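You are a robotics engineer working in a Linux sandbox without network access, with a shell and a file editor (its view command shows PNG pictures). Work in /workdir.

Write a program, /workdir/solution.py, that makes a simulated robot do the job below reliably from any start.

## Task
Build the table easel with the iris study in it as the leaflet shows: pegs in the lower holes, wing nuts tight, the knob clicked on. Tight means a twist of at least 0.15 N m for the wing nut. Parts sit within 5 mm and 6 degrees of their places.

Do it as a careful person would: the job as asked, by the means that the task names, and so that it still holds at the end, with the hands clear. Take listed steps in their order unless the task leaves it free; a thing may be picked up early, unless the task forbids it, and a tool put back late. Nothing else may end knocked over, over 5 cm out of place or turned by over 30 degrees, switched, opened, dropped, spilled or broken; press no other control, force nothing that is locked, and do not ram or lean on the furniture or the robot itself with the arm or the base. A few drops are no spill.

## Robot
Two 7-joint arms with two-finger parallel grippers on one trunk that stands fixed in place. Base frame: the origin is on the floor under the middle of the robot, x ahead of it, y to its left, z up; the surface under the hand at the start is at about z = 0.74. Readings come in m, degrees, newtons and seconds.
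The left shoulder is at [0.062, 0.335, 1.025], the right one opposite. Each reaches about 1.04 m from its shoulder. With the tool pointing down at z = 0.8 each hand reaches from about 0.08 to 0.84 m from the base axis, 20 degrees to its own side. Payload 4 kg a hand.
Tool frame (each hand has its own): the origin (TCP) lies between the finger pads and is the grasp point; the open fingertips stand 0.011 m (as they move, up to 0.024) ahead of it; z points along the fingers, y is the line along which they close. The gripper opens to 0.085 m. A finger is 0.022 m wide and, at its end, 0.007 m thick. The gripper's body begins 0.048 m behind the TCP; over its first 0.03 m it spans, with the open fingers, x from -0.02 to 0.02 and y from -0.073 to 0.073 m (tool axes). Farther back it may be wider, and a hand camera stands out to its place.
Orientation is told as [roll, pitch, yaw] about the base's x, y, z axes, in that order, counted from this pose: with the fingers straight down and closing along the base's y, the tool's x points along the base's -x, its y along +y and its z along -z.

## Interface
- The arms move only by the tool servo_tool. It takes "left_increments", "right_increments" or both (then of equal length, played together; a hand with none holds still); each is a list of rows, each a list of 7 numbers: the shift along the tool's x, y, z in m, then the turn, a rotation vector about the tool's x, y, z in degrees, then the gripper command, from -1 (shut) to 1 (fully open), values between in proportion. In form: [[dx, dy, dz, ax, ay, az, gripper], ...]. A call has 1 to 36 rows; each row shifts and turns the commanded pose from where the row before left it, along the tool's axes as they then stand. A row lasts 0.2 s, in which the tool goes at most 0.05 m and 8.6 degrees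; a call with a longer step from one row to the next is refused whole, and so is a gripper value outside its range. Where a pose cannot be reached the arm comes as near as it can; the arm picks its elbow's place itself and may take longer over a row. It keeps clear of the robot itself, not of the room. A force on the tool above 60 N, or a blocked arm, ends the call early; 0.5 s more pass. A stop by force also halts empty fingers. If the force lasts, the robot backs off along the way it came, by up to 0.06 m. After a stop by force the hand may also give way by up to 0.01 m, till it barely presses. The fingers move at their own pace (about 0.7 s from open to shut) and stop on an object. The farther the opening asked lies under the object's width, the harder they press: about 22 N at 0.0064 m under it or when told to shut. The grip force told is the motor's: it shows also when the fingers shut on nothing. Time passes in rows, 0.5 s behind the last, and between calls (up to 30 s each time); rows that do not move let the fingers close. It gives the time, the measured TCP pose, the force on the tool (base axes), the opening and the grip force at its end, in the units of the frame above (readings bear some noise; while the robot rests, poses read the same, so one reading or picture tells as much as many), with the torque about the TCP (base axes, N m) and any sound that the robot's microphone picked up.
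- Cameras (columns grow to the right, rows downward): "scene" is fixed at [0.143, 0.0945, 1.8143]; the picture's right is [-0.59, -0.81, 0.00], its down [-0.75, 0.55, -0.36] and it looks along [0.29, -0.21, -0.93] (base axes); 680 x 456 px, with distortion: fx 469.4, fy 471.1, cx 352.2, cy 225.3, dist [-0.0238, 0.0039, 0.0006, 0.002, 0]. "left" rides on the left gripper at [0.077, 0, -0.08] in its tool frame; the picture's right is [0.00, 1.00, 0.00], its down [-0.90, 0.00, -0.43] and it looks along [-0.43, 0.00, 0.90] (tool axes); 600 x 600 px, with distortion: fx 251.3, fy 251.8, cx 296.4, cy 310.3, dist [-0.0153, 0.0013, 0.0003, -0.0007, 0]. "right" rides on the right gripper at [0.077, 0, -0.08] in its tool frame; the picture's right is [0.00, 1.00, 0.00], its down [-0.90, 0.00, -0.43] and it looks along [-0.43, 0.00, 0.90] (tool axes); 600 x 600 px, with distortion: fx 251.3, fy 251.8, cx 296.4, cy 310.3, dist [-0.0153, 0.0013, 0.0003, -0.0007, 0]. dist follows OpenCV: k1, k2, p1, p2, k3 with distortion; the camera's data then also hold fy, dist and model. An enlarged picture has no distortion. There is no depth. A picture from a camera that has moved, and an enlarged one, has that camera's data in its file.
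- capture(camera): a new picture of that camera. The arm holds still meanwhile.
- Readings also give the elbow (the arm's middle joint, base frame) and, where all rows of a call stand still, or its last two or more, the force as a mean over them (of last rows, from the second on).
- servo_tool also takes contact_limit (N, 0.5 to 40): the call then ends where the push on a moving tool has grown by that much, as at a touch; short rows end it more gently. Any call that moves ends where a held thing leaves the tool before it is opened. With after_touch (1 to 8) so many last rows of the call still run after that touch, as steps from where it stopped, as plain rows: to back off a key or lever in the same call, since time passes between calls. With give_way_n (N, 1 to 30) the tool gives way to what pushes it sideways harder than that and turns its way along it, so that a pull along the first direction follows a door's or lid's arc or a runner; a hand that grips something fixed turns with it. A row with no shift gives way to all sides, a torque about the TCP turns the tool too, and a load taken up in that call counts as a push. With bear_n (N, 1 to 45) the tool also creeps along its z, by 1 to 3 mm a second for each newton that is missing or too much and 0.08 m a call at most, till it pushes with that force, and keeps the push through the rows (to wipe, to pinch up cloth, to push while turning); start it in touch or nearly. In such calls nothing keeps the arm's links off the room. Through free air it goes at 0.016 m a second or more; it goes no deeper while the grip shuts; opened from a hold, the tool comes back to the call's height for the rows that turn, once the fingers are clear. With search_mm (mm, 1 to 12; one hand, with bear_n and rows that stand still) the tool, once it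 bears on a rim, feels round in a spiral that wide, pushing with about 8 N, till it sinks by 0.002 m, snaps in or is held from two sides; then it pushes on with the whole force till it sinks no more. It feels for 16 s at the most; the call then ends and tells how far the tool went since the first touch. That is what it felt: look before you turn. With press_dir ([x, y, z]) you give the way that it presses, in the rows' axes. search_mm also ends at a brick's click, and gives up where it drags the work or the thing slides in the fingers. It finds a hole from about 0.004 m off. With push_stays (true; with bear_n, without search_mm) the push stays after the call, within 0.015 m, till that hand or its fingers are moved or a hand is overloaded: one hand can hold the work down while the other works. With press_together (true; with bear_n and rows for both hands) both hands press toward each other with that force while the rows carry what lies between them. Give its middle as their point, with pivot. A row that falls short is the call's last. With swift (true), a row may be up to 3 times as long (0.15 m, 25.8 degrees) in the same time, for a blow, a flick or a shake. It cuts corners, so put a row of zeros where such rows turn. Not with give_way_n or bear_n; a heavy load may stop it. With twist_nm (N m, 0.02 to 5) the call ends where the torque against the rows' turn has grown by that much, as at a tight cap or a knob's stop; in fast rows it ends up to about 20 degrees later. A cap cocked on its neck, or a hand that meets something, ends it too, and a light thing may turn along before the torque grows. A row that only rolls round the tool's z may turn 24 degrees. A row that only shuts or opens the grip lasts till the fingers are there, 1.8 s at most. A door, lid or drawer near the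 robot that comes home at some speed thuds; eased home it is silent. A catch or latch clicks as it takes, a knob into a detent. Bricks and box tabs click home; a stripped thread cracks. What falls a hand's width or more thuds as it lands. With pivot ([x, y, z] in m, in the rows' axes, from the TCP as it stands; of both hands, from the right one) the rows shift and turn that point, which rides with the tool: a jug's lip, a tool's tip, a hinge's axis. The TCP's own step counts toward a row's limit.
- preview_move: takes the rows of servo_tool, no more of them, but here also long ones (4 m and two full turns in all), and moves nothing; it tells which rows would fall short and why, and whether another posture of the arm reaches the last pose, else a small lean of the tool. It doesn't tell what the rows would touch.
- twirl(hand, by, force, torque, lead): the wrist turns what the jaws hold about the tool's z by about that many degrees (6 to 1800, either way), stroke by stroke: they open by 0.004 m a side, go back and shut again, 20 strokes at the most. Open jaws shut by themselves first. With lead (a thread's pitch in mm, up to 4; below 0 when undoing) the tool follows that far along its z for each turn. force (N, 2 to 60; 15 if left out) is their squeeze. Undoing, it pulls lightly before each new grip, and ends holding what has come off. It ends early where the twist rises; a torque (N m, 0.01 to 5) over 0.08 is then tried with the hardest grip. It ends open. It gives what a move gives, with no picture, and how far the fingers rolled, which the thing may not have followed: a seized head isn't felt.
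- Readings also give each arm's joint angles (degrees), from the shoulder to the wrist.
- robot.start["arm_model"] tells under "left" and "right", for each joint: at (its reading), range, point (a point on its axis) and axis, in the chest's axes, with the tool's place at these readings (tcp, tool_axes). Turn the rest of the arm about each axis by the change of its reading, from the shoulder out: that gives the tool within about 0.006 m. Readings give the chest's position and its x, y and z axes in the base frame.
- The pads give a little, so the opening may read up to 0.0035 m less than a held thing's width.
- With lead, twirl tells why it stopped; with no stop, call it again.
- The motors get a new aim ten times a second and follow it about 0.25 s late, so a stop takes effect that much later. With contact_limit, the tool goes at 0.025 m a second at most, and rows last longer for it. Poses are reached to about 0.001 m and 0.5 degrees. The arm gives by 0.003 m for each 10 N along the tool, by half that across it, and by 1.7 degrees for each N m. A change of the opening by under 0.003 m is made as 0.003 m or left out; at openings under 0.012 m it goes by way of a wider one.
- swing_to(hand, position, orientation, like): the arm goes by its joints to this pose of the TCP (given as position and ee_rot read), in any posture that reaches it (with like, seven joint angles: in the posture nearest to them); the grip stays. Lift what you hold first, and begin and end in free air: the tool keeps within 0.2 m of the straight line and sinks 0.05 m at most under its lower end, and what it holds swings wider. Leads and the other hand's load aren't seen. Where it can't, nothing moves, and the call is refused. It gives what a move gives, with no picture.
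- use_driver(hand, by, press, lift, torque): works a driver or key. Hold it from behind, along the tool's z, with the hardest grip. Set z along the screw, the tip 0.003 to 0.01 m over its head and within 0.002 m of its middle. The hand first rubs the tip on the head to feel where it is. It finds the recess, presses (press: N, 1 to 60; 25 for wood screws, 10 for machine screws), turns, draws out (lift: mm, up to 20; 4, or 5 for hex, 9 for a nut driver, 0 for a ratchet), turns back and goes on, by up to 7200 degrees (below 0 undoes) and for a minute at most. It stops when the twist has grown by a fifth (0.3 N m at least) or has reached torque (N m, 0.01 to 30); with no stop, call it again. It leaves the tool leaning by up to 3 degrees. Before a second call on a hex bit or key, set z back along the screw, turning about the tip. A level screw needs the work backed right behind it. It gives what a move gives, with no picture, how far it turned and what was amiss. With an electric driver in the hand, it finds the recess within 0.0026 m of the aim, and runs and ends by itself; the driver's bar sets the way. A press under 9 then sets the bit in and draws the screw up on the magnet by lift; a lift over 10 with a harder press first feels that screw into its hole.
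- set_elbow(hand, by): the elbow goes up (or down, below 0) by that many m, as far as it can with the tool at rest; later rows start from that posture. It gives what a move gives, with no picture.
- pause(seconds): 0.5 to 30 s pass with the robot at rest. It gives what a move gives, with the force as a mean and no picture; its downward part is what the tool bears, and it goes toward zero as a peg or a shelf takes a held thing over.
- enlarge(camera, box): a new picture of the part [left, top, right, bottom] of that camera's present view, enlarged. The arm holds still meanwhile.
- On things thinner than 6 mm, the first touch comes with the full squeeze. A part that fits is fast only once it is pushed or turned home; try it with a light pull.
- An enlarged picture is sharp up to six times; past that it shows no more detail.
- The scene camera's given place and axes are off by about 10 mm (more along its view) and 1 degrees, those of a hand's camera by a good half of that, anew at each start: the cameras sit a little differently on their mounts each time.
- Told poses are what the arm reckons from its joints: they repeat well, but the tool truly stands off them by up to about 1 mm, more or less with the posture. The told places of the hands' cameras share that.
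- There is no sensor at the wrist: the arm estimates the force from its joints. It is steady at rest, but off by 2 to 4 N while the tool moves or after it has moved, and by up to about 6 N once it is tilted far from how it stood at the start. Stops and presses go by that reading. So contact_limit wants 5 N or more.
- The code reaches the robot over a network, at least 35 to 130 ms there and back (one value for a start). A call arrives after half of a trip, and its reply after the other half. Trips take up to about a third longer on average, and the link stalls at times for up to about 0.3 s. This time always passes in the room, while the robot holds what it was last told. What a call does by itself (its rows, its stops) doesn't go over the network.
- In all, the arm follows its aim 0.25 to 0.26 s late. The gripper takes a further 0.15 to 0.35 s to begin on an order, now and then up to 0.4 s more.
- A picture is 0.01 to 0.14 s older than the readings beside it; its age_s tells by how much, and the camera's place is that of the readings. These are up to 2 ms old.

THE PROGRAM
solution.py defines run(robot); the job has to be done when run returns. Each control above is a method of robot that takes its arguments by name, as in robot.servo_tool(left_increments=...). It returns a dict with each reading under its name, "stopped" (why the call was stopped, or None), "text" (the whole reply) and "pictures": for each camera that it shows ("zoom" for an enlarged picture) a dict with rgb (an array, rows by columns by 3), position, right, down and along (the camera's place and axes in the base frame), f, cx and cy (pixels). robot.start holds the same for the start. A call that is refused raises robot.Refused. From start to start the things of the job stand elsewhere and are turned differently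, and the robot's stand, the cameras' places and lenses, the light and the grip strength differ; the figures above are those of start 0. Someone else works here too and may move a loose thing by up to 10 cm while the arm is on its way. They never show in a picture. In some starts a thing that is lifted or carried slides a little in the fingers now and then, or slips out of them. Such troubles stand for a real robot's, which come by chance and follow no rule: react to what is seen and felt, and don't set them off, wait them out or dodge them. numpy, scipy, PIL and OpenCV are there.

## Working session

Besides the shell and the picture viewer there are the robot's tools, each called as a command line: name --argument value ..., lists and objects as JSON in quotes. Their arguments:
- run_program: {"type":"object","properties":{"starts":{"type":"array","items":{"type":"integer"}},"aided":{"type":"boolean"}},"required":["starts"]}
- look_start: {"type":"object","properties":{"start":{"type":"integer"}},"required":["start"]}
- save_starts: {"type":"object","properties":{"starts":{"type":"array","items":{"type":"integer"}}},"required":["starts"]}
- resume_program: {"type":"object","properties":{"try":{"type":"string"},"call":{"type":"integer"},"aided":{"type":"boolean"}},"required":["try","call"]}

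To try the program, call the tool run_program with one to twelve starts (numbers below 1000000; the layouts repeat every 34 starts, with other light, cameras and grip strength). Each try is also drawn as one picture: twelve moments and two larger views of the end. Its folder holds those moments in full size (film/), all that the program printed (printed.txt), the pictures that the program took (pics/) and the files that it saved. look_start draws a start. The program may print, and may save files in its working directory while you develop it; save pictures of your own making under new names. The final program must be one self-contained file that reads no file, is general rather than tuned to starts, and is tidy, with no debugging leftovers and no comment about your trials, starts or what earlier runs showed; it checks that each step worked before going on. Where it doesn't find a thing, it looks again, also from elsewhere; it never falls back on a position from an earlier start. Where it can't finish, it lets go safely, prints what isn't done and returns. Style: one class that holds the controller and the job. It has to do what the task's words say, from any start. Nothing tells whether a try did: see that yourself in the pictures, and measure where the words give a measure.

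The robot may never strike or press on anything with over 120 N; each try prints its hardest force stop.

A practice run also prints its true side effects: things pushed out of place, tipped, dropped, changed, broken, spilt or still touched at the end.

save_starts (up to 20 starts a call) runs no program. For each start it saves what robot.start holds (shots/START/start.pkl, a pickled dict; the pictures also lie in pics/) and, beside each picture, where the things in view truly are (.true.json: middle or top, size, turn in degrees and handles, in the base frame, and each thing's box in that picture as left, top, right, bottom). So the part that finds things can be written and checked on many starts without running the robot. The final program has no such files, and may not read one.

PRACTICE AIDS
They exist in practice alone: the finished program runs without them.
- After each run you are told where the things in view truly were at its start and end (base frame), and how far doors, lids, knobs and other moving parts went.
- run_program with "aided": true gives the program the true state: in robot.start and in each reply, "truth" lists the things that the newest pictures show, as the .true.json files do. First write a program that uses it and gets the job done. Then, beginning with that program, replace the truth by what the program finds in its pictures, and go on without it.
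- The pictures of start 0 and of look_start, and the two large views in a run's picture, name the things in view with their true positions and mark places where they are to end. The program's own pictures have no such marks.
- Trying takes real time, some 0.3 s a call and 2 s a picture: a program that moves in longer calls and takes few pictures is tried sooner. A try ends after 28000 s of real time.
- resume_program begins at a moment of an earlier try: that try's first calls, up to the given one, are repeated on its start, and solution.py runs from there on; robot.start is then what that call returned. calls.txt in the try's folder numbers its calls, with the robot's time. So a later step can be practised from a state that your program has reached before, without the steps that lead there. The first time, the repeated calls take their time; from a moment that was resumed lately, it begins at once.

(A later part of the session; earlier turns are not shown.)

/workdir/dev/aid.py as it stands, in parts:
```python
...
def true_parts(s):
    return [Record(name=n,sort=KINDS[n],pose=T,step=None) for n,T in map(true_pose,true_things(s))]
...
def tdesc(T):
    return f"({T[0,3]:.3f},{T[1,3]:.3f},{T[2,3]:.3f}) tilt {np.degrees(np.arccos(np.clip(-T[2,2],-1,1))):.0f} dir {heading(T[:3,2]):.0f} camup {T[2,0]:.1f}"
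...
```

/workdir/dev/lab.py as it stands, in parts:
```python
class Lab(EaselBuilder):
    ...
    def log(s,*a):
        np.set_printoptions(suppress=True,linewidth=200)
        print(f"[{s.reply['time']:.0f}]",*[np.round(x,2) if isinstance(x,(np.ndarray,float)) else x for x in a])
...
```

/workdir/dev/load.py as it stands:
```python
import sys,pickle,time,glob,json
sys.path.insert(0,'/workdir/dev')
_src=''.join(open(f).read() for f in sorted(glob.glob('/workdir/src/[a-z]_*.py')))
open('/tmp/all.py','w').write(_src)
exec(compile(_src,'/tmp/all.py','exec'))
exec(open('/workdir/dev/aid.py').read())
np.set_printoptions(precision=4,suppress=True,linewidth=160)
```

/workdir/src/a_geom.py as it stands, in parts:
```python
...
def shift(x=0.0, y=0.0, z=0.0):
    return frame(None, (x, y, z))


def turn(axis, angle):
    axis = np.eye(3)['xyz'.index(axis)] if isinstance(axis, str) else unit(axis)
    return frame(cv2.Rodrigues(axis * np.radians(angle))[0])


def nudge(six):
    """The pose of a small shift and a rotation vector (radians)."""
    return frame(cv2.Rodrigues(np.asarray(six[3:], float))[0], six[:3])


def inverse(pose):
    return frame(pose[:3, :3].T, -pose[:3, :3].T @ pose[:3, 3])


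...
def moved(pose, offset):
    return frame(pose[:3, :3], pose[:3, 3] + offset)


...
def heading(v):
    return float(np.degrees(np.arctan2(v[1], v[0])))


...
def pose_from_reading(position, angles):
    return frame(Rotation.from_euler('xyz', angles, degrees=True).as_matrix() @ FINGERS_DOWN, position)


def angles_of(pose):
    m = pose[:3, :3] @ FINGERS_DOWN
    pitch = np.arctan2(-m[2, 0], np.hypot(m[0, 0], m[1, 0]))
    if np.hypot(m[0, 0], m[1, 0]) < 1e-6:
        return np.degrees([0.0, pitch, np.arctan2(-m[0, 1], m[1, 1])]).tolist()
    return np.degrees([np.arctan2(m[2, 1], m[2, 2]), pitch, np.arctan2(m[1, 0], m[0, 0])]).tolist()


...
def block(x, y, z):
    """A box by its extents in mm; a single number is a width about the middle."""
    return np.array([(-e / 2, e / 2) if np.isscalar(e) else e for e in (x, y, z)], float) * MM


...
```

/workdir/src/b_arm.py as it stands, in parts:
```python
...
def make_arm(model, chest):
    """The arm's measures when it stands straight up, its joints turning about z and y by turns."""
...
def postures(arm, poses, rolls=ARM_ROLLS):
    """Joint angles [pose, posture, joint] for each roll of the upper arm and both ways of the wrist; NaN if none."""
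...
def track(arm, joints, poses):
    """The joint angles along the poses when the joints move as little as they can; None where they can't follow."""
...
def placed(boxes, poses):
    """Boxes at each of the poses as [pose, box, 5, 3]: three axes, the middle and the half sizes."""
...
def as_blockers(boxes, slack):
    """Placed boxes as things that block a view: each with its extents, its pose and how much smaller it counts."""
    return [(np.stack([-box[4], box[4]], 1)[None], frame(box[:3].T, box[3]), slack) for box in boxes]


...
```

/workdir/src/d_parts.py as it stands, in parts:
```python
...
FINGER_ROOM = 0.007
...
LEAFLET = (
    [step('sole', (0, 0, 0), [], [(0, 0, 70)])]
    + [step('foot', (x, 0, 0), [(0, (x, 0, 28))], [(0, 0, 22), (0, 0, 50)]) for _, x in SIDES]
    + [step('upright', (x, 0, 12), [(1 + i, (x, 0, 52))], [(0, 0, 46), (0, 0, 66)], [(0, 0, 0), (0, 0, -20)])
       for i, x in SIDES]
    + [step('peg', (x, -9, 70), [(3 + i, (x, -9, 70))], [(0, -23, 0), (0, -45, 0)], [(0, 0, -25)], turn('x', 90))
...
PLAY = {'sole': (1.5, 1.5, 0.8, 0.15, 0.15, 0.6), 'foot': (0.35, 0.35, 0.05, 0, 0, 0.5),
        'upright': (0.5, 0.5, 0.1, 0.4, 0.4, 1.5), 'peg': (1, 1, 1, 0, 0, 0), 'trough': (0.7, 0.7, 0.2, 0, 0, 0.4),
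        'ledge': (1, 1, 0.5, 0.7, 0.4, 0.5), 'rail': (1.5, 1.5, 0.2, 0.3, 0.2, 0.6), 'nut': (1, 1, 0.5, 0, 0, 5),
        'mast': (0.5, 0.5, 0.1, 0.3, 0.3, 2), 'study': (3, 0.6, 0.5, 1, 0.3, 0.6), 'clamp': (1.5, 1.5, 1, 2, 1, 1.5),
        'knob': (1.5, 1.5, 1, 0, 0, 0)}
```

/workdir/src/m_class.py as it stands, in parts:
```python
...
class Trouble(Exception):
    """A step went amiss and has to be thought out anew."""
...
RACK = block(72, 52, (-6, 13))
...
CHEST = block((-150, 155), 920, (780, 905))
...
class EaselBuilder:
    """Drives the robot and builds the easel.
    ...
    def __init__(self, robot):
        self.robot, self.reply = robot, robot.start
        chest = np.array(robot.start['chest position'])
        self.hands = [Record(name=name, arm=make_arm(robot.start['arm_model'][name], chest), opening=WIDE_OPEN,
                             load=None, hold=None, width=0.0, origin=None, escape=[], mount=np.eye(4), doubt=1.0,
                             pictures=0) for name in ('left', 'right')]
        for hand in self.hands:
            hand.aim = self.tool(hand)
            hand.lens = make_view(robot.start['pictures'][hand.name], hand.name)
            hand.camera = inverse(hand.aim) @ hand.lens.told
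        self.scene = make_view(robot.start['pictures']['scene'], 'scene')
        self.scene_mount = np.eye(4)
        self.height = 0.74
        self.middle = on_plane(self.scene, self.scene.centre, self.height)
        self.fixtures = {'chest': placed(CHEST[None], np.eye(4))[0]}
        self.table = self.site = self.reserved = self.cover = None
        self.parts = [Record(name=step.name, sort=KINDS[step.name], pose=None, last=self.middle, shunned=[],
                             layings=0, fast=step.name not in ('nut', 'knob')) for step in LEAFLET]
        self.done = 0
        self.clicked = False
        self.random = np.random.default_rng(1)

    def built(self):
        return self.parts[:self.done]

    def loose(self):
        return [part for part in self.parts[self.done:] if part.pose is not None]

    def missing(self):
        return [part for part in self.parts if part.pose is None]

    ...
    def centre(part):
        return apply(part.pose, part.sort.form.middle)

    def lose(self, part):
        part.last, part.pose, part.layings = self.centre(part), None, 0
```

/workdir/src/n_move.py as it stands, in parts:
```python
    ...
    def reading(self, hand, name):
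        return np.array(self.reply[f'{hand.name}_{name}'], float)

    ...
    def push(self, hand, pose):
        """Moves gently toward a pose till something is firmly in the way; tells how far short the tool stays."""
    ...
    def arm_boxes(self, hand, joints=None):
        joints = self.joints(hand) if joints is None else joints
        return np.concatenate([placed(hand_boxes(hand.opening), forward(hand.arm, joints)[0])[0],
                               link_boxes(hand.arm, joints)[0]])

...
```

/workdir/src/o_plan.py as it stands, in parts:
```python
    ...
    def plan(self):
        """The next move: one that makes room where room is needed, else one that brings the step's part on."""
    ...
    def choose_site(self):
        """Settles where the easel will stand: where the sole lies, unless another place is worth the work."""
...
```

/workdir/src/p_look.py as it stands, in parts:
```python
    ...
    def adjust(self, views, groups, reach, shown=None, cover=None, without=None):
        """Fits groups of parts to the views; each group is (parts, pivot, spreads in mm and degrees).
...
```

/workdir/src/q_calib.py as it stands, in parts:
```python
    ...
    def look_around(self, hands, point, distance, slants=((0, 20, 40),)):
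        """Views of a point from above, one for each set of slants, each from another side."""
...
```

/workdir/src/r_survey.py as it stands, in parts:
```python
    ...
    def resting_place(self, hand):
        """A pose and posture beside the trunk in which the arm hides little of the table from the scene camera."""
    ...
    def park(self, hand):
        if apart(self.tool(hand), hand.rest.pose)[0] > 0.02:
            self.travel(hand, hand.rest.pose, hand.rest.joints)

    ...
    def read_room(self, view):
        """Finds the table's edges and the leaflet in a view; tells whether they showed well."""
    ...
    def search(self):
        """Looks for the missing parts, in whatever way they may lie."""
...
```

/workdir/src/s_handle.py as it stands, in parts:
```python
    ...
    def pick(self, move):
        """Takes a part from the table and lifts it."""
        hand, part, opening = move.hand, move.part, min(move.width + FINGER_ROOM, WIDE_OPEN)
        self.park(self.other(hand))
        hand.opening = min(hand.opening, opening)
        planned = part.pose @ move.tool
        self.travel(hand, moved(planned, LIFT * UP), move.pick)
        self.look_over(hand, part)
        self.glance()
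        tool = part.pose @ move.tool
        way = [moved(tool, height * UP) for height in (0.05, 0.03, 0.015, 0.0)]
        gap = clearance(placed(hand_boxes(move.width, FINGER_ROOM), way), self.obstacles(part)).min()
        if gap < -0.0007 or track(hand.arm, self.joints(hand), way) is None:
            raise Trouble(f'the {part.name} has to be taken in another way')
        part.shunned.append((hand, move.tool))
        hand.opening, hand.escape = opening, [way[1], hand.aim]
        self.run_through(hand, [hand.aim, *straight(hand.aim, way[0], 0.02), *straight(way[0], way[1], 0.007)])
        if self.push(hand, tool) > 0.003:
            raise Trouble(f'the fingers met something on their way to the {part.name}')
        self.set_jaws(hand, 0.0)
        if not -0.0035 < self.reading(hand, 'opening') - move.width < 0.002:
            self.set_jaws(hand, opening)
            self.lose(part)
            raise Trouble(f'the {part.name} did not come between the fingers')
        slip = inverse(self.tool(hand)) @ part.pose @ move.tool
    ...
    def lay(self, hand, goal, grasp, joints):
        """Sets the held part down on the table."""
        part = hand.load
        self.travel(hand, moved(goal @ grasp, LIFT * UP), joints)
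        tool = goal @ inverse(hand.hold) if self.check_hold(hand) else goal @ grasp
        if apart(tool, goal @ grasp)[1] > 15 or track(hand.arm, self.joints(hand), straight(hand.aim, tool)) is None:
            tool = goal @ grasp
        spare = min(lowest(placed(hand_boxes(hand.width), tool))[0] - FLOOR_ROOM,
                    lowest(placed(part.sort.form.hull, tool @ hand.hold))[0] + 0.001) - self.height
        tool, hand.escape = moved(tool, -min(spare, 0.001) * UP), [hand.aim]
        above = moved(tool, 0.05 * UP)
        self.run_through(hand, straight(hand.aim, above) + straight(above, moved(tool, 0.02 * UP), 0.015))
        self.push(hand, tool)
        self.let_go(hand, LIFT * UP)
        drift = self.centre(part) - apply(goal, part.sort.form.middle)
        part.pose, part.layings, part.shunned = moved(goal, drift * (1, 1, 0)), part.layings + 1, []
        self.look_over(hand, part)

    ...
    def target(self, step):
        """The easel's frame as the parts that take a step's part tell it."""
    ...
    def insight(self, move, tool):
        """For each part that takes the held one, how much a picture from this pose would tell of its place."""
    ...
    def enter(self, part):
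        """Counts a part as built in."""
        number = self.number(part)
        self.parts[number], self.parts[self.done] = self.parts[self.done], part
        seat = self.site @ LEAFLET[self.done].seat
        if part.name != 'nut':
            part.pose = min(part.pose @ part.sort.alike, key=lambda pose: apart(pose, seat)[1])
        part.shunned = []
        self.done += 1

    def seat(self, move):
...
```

```bash
cd /workdir; python3 - <<'E'
p='src/s_handle.py'; s=open(p).read()
s=s.replace('''        tool = part.pose @ move.tool
        way = [moved''','''        part.shunned.append((hand, move.tool))
        tool = part.pose @ move.tool
        way = [moved''')
s=s.replace('''        part.shunned.append((hand, move.tool))
        hand.opening, hand.escape''','''        hand.opening, hand.escape''')
s=s.replace("part.pose, part.layings, part.shunned = moved(goal, drift * (1, 1, 0)), part.layings + 1, []","part.pose, part.layings = moved(goal, drift * (1, 1, 0)), part.layings + 1")
s=s.replace("        part.shunned = []\n        self.done += 1","        self.done += 1")
open(p,'w').write(s)
p='src/m_class.py'; s=open(p).read()
s=s.replace("        self.clicked = False\n","        self.clicked = self.unsure = False\n")
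open(p,'w').write(s)
E
cat > src/t_job.py <<'E'

    # ------------------------------------------------------------ the job

    def advance(self):
        """Does the next thing that brings the easel on."""
        if self.done and not self.built()[-1].fast:
            part, self.unsure = self.built()[-1], True
            (self.tighten if part.name == 'nut' else self.click_on)(part)
            self.unsure = False
            return
        name = LEAFLET[self.done].name
        if any(part.last is not None for part in self.missing()) or all(part.name != name for part in self.loose()):
            self.search()
        if all(part.name != name for part in self.loose()):
            raise Trouble(f'the {name} is not to be found')
        if self.site is None:
            self.choose_site()
            return
        move = self.plan()
        self.pick(move)
        if move.step and self.done:
            self.clicked, self.unsure = False, True
            self.seat(move)
            self.unsure = False
        else:
            self.lay(move.hand, move.goal, move.tool, move.place)
            if move.step:
                self.enter(move.part)
                self.site = move.part.pose
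        move.part.shunned = []

    def back_off(self):
        """Draws the hands out of where they are, and lays what they hold back where it came from."""
        for hand in self.hands:
            way, hand.escape = hand.escape, []
            if way and hand.load is None and self.reading(hand, 'gripper_force') > 1:
                self.set_jaws(hand, self.reading(hand, 'opening') + FINGER_ROOM)
            for pose in way:
                self.push(hand, pose)
            if hand.load is not None:
                self.lay(hand, hand.origin.pose, inverse(hand.origin.pose) @ hand.origin.tool, hand.origin.joints)

    def review(self):
        """Looks at the easel from two sides, to tell whether its last part has left it or the next has fallen in."""
        height = max(self.centre(part)[2] for part in self.built())
        views = self.look_around(self.hands, np.array([*self.site[:2, 3], (height + self.height) / 2]), 0.3, [(20, 40)] * 2)
        starts = [shift(x, y) @ turn('z', yaw) for x, y, yaw in itertools.product((-0.01, 0.01), (-0.01, 0.01), (-4, 4))]
        self.unsure = False
        if not views:
            return
        if self.refit(views, self.built(), self.site, (5, 5, 1, 0, 0, 3), starts, 0.008).share < 0.5 and self.done == 1:
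            self.lose(self.parts[0])
            self.site, self.done = None, 0
        elif not self.is_seated(views):
            self.lose(self.built()[-1])
            self.done -= 1
        for part in self.missing():
            if self.done and part.name == LEAFLET[self.done].name:
                guess = Record(sort=part.sort, pose=self.target(LEAFLET[self.done]) @ LEAFLET[self.done].seat)
                result = self.adjust(views, [([guess], guess.pose, PLAY[part.name])], 0.003)
                if result.count > 20 and result.share > 0.7:
                    part.pose, part.last = result.poses[id(guess)], None
                    self.enter(part)
                return

    def is_finished(self):
        return self.done == len(LEAFLET) and self.parts[-1].fast

    def build(self):
        """Builds the easel; after a trouble it backs off, looks again and goes on."""
        troubles, tasks = [0] * (len(LEAFLET) + 1), [self.survey]
        while (tasks or not self.is_finished()) and max(troubles) < 10:
            task = tasks.pop(0) if tasks else self.advance
            try:
                task()
            except Trouble as trouble:
                print(f'With {self.done} parts in place: {trouble}.')
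                troubles[self.done] += 1
                tasks = [self.back_off] + [self.survey] * ('unseen' in self.fixtures) + [self.review] * self.unsure

    def finish(self):
        """Lets go of everything, clears the hands away and tells what is not done."""
        for hand in self.hands:
            try:
                self.back_off()
                self.park(hand)
            except Trouble as trouble:
                print(f'While clearing away: {trouble}.')
        undone = [part.name for number, part in enumerate(self.parts) if number >= self.done or not part.fast]
        print('Not done: ' + ', '.join(undone) + '.' if undone else 'The easel is built.')


def run(robot):
    builder = EaselBuilder(robot)
    try:
        builder.build()
    finally:
        builder.finish()
E
cat > dev/oracle.py <<'E'
exec(open('/workdir/dev/load.py').read())
import traceback
class Kin(FakeRobot):
    def __init__(s,n):
        super().__init__(n); s.r={k:v for k,v in s.start.items() if k!='pictures'}; s.r['text']=''; s.r['stopped']=None
        s.arm={h:make_arm(s.start['arm_model'][h],np.array(s.start['chest position'])) for h in('left','right')}
        s.T={h:pose_from_reading(s.r[h+'_position'],s.r[h+'_ee_rot']) for h in s.arm}; s.width=0; s.rolled=0; s.t=0; s.swings=0; s.short=0; s.calls=0
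    def out(s,h):
        s.r[h+'_position']=s.T[h][:3,3].tolist(); s.r[h+'_ee_rot']=angles_of(s.T[h]); s.r['time']=s.t; s.calls+=1; return dict(s.r)
    def servo_tool(s,**a):
        h='left' if 'left_increments' in a else 'right'; rows=a[h+'_increments']; P=[]; assert 0<len(rows)<=36
        for r in rows:
            assert np.linalg.norm(r[:3])<=.05 and np.linalg.norm(r[3:6])<=(24 if not any(r[:5]) else 8.6) and abs(r[6])<=1,r
            s.T[h]=s.T[h]@nudge([*r[:3],*np.radians(r[3:6])]); P.append(s.T[h]); s.t+=max(.2,np.linalg.norm(r[:3])/.025*('contact_limit' in a))
        s.t+=.7
        p=track(s.arm[h],np.array(s.r[h+'_joint angles']),P)
        if p is None:
            s.short+=1; print('      !! short',h,tdesc(P[-1]),np.round(s.r[h+'_joint angles']),[f.name for f in traceback.extract_stack()[-7:-3]])
            Q=postures(s.arm[h],P[-1][None])[0]; c=np.abs(np.nan_to_num(Q,nan=999)-s.r[h+'_joint angles']).max(1); q=Q[c.argmin()] if c.min()<500 else np.array(s.r[h+'_joint angles'])
        else: q=p[-1]
        s.r[h+'_joint angles']=q.tolist(); o=(rows[-1][6]+1)/2*.085
        s.r[h+'_opening']=max(o,s.width if h==s.wh else 0)
        if abs(o-.017)<1e-6 and rows[0][5]>0: s.rolled+=sum(r[5] for r in rows)
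        s.r[h+'_gripper_force']=max(0,(s.rolled-2000)/10)
        s.r['text']='heard: snap' if o==0 and not s.width else ''
        return s.out(h)
    wh=None
    def swing_to(s,hand,position,orientation,like):
        s.T[hand]=pose_from_reading(position,orientation); s.r[hand+'_joint angles']=like; s.t+=5; s.swings+=1; return s.out(hand)
class Oracle(EaselBuilder):
    verbose=True
    def survey(s):
        T=true_parts(s.n)
        s.fixtures['unseen'] = placed(block((250, 1500), 3000, (0, 940))[None], np.eye(4))[0]
        for h in s.hands: h.rest=s.resting_place(h)
        s.scene.blockers=[(CHEST[None],np.eye(4),0.)]+[b for h in s.hands for b in as_blockers(s.arm_boxes(h),-.008)]
        ok=s.read_room(s.scene)
        if not ok: print('room not ok')
        for h in s.hands: s.park(h)
        del s.fixtures['unseen']
        for p in s.parts:
            i=next((i for i,t in enumerate(T) if t.name==p.name),None)
            if i is None: print('NO TRUTH',p.name); raise SystemExit
            p.pose=T.pop(i).pose; p.last=None
        s.fixtures['rack']=placed(RACK[None],s.parts[13].pose)[0]
    def picture(s,hand,points=None,margin=12): s.robot.t+=.2; return Record(tool=s.tool(hand) if hand else None,hand=hand)
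    def look_over(s,h,p): pass
    def glance(s): pass
    def check_hold(s,h,around=None): return Record()
    def refit(s,*a): return Record(count=100,share=1)
    def measure(s,m): s.meas+=1
    def is_seated(s,v): return True
    def see_from_above(s,h,p,d): return .202
    def review(s): s.unsure=False
    meas=0
    def pick(s,m):
        s.log.append(f"{m.part.name}{'' if m.step else '>'}:{m.hand.name[0]}{m.cost:.1f}")
        if s.verbose: print(f'   t={s.robot.t:.0f}',m.part.name,m.hand.name,'seat' if m.step else 'stage',round(m.cost,2),tdesc(m.part.pose@m.tool),'|',tdesc(m.goal@m.tool),'cpu',round(time.time()-s.t0,1))
        s.robot.width=0; s.m=m; super().pick(m)
    def set_jaws(s,h,o):
        s.robot.wh=h.name; s.robot.width=s.m.width if o==0 and sys._getframe(1).f_code.co_name=='pick' else 0
        super().set_jaws(h,o)
    def tighten(s,n): s.robot.rolled=0; super().tighten(n); s.robot.rolled=0
    def peek(s,m):
        k=np.linalg.eigvalsh(s.insight(m,m.hand.aim)); n=s.meas; super().peek(m); s.log[-1]+='*'*(s.meas-n)
        if s.verbose: print('        insight',k.round(1).ravel(),'peeks',s.meas-n)
    def rehearse(s,b):
        r=super().rehearse(b)
        if s.verbose: print('      site',s.site[:2,3],round(heading(s.site[:3,0])),round(r[0],1),'budget',round(b,1))
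        return r
if __name__=='__main__':
    for n in map(int,sys.argv[1].split(',')):
        s=Oracle(Kin(n)); s.n=n; s.t0=time.time(); s.log=[]; s.verbose=len(sys.argv)>2
        try: s.build(); s.finish()
        except SystemExit: continue
        print(f'== {n} site {s.site[:2,3].round(2)} {heading(s.site[:3,0]):.0f} t={s.robot.t:.0f} calls={s.robot.calls} swings={s.robot.swings} short={s.robot.short} cpu={time.time()-s.t0:.0f}',' '.join(s.log),flush=True)
E
export OMP_NUM_THREADS=1 OPENBLAS_NUM_THREADS=1; python3 dev/oracle.py 0 v 2>&1 | cut -c1-220
```

```text
room not ok
      site [ 0.485 -0.125] -90 3.7 budget inf
      site [ 0.485 -0.125] 90 32.4 budget 3.7
      site [ 0.41 -0.05] -90 2.0 budget 2.0
      site [ 0.485 -0.325] -90 3.1 budget 2.8
      site [ 0.41 -0.05] -135 2.4 budget 2.0
      site [ 0.41  -0.125] -90 1.5 budget 1.2
      site [ 0.485 -0.05 ] -90 2.5 budget 2.0
      site [ 0.41 -0.05] -45 2.4 budget 2.0
      site [ 0.435 -0.45 ] -105 3.7 budget 3.6
      site [ 0.46 -0.25] -60 2.4 budget 2.0
   t=5 nut right stage 1.0 (0.551,-0.202,0.764) tilt 0 dir 120 camup 0.0 | (0.556,0.021,0.764) tilt 0 dir 170 camup 0.0 cpu 10.3
   t=26 clamp right stage 0.58 (0.393,-0.092,0.763) tilt 0 dir 177 camup 0.0 | (0.347,-0.042,0.763) tilt 0 dir 160 camup 0.0 cpu 11.6
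   t=41 knob left stage 4.05 (0.420,-0.214,0.766) tilt 0 dir -19 camup -0.0 | (0.700,0.080,0.766) tilt 0 dir 10 camup -0.0 cpu 13.1
   t=67 foot right seat 0.62 (0.637,-0.232,0.777) tilt 0 dir -174 camup -0.0 | (0.485,-0.055,0.777) tilt 0 dir -90 camup -0.0 cpu 14.0
        insight [133.6 257. ] peeks 0
   t=97 foot right seat 0.76 (0.411,0.047,0.777) tilt 15 dir -98 camup -0.3 | (0.485,-0.208,0.777) tilt 15 dir 90 camup -0.3 cpu 14.6
        insight [156.1 185.7] peeks 0
   t=122 upright left seat 2.16 (0.528,0.099,0.769) tilt 30 dir -180 camup 0.5 | (0.465,-0.055,0.866) tilt 60 dir 0 camup -0.9 cpu 15.0
        insight [180.5 470.8] peeks 0
   t=155 upright right stage 2.53 (0.486,-0.326,0.766) tilt 0 dir -18 camup -0.0 | (0.492,0.067,0.766) tilt 0 dir 30 camup -0.0 cpu 15.7
   t=181 upright left seat 2.18 (0.496,0.069,0.767) tilt 45 dir -150 camup 0.7 | (0.467,-0.195,0.871) tilt 45 dir 0 camup -0.7 cpu 16.0
        insight [ 90.6 238.6] peeks 0
   t=216 peg left seat 2.98 (0.313,-0.153,0.768) tilt 15 dir -2 camup -0.3 | (0.457,-0.044,0.829) tilt 33 dir -62 camup -0.2 cpu 16.4
        insight [ 10.9 220.4] peeks 0
   t=242 peg right seat 4.75 (0.269,-0.075,0.768) tilt 15 dir -19 camup 0.3 | (0.457,-0.206,0.829) tilt 33 dir 62 camup 0.2 cpu 16.6
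        insight [ 0.  22.7] peeks 1
   t=288 trough left seat 0.95 (0.454,0.185,0.765) tilt 0 dir -2 camup 0.0 | (0.419,-0.111,0.785) tilt 0 dir -90 camup 0.0 cpu 17.2
        insight [  0.    1.  373.7 513.9] peeks 1
   t=326 ledge right seat 3.33 (0.547,-0.456,0.764) tilt 30 dir -55 camup -0.5 | (0.474,-0.038,0.841) tilt 30 dir -90 camup -0.5 cpu 17.7
        insight [ 17.6 154.    0.    0. ] peeks 1
   t=367 rail right seat 2.31 (0.328,-0.356,0.766) tilt 0 dir -101 camup -0.0 | (0.485,-0.111,0.956) tilt 0 dir -90 camup -0.0 cpu 18.2
        insight [0. 0. 0. 0.] peeks 1
   t=401 nut left seat 1.22 (0.556,0.021,0.764) tilt 0 dir 170 camup 0.0 | (0.494,-0.040,0.961) tilt 90 dir -120 camup 1.0 cpu 18.5
        insight [ 4.9 43.1] peeks 1
   t=520 nut right seat 2.14 (0.282,-0.156,0.764) tilt 0 dir -179 camup 0.0 | (0.490,-0.212,0.961) tilt 90 dir 105 camup 1.0 cpu 19.0
        insight [ 5.  46.5] peeks 1
      !! short right (0.485,-0.195,0.969) tilt 0 dir -20 camup -0.0 [ 45.  25.  40.  94. -17.  67. -70.] ['build', 'advance', 'tighten', 'tighten']
      !! short right (0.485,-0.195,0.969) tilt 0 dir -20 camup 0.0 [ -19.   35.  -60.   91. -148.  -72.  -96.] ['build', 'advance', 'tighten', 'tighten']
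      !! short right (0.485,-0.195,0.969) tilt 0 dir -20 camup 0.0 [ -17.   77. -120.   92. -105. -119.   42.] ['build', 'advance', 'tighten', 'tighten']
      !! short right (0.485,-0.195,0.969) tilt 0 dir -20 camup 0.0 [ -25.   50.  -84.   91. -130.  -85.  -72.] ['build', 'advance', 'tighten', 'tighten']
      !! short right (0.485,-0.195,0.969) tilt 0 dir -20 camup -0.0 [  33.   23.   22.   93.   -9.   65. -100.] ['build', 'advance', 'tighten', 'tighten']
      !! short right (0.485,-0.195,0.969) tilt 0 dir -20 camup 0.0 [  -2.   26.  -29.   92.   13.   66. -154.] ['build', 'advance', 'tighten', 'tighten']
      !! short right (0.485,-0.195,0.969) tilt 0 dir -20 camup -0.0 [ -24.   62. -100.   91.   61.   98.  -81.] ['build', 'advance', 'tighten', 'tighten']
      !! short right (0.485,-0.195,0.969) tilt 0 dir -20 camup 0.0 [  56.   31.   60.   94.  -28.   71. -170.] ['build', 'advance', 'tighten', 'tighten']
      !! short right (0.485,-0.195,0.969) tilt 0 dir -20 camup -0.0 [ 18.  23.   0.  93.   0.  65. -97.] ['build', 'advance', 'tighten', 'tighten']
   t=598 mast left seat 2.87 (0.581,0.138,0.769) tilt 30 dir -178 camup -0.5 | (0.485,-0.108,0.970) tilt 60 dir -90 camup 0.9 cpu 19.7
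        insight [ 0. 21.] peeks 2
   t=643 study left seat 1.23 (0.641,0.017,0.899) tilt 15 dir -99 camup 0.3 | (0.464,-0.087,0.975) tilt 15 dir -90 camup 0.3 cpu 20.0
        insight [ 0.  28.2] peeks 2
   t=677 clamp right seat 0.62 (0.347,-0.042,0.763) tilt 0 dir 160 camup 0.0 | (0.473,-0.132,0.987) tilt 0 dir 90 camup 0.0 cpu 20.6
        insight [ 0.1 14.6] peeks 1
   t=714 knob left seat 1.27 (0.699,0.088,0.767) tilt 15 dir -80 camup 0.3 | (0.485,-0.117,1.023) tilt 15 dir -90 camup 0.3 cpu 21.0
        insight [17.7 29.9] peeks 0
The easel is built.
== 0 site [ 0.48 -0.12] -90 t=754 calls=381 swings=18 short=9 cpu=21 nut>:r1.0 clamp>:r0.6 knob>:l4.1 foot:r0.6 foot:r0.8 upright:l2.2 upright>:r2.5 upright:l2.2 peg:l3.0 peg:r4.7* trough:l0.9* ledge:r3.3* rail:r2.3* nut
```

```bash
cd /workdir && ls -la . src dev && wc -l src/*.py dev/*.py && cat build.sh
```

```text
.:
total 140
drwxr-xr-x  9 agent agent  4096 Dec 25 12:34 .
drwxr-xr-x 22 root  root   4096 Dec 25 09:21 ..
-rwxr-xr-x  1 agent agent   187 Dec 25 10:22 build.sh
drwxr-xr-x  2 agent agent  4096 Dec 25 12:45 dev
drwxr-xr-x  3 agent agent  4096 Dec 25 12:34 old
drwxr-xr-x  2 agent agent  4096 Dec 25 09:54 pics
drwxr-xr-x 49 agent agent  4096 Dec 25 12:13 runs
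drwxr-xr-x 38 agent agent  4096 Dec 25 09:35 shots
-rw-r--r--  1 agent agent 94418 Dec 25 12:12 solution.py
drwxr-xr-x  2 agent agent  4096 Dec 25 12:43 src
drwxr-xr-x  3 agent agent  4096 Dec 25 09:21 start0

dev:
total 104
drwxr-xr-x 2 agent agent  4096 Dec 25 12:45 .
drwxr-xr-x 9 agent agent  4096 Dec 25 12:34 ..
-rw-r--r-- 1 agent agent  2830 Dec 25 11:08 aid.py
-rw-r--r-- 1 agent agent  3097 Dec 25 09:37 base.py
-rw-r--r-- 1 agent agent  3409 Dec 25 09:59 exp1.py
-rw-r--r-- 1 agent agent   858 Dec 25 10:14 exp2.py
-rw-r--r-- 1 agent agent 12741 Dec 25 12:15 lab.py
-rw-r--r-- 1 agent agent   329 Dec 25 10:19 load.py
-rw-r--r-- 1 agent agent  8437 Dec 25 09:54 meas.pkl
-rw-r--r-- 1 agent agent  1444 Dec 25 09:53 measure.py
-rw-r--r-- 1 agent agent  4244 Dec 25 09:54 measure2.py
-rw-r--r-- 1 agent agent   607 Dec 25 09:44 mont.py
-rw-r--r-- 1 agent agent  4740 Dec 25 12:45 oracle.py
-rw-r--r-- 1 agent agent  1618 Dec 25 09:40 plotlay.py
-rw-r--r-- 1 agent agent  2877 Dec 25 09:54 shapes_p.py
-rw-r--r-- 1 agent agent  1489 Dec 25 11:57 t1.py
-rw-r--r-- 1 agent agent  1098 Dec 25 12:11 t2.py
-rw-r--r-- 1 agent agent  1338 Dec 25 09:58 t_arm.py
-rw-r--r-- 1 agent agent   241 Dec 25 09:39 truth.py

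src:
total 160
drwxr-xr-x 2 agent agent  4096 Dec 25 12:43 .
drwxr-xr-x 9 agent agent  4096 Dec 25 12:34 ..
-rw-r--r-- 1 agent agent  7445 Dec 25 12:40 a_geom.py
-rw-r--r-- 1 agent agent 10720 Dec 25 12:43 b_arm.py
-rw-r--r-- 1 agent agent 10194 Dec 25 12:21 c_vision.py
-rw-r--r-- 1 agent agent 10800 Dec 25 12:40 d_parts.py
-rw-r--r-- 1 agent agent  9465 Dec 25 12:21 e_find.py
-rw-r--r-- 1 agent agent  2918 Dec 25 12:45 m_class.py
-rw-r--r-- 1 agent agent  9046 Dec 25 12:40 n_move.py
-rw-r--r-- 1 agent agent 20362 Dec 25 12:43 o_plan.py
-rw-r--r-- 1 agent agent  5103 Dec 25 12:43 p_look.py
-rw-r--r-- 1 agent agent  5857 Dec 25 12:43 q_calib.py
-rw-r--r-- 1 agent agent 13489 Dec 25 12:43 r_survey.py
-rw-r--r-- 1 agent agent 19173 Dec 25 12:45 s_handle.py
-rw-r--r-- 1 agent agent  4468 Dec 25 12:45 t_job.py
   190 src/a_geom.py
   203 src/b_arm.py
   183 src/c_vision.py
   166 src/d_parts.py
   174 src/e_find.py
    75 src/m_class.py
   173 src/n_move.py
   324 src/o_plan.py
    88 src/p_look.py
   101 src/q_calib.py
   227 src/r_survey.py
   344 src/s_handle.py
    98 src/t_job.py
    51 dev/aid.py
    61 dev/base.py
    50 dev/exp1.py
    13 dev/exp2.py
   184 dev/lab.py
     7 dev/load.py
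    29 dev/measure.py
    71 dev/measure2.py
     9 dev/mont.py
    76 dev/oracle.py
    28 dev/plotlay.py
    27 dev/shapes_p.py
    30 dev/t1.py
    22 dev/t2.py
    24 dev/t_arm.py
     7 dev/truth.py
  3035 total
#!/bin/bash
# usage: build.sh [dev files...]
cd /workdir; cat src/[a-z]_*.py "$@" > solution.py; python3 -c "import ast;ast.parse(open('/workdir/solution.py').read())"; wc -l solution.py
```

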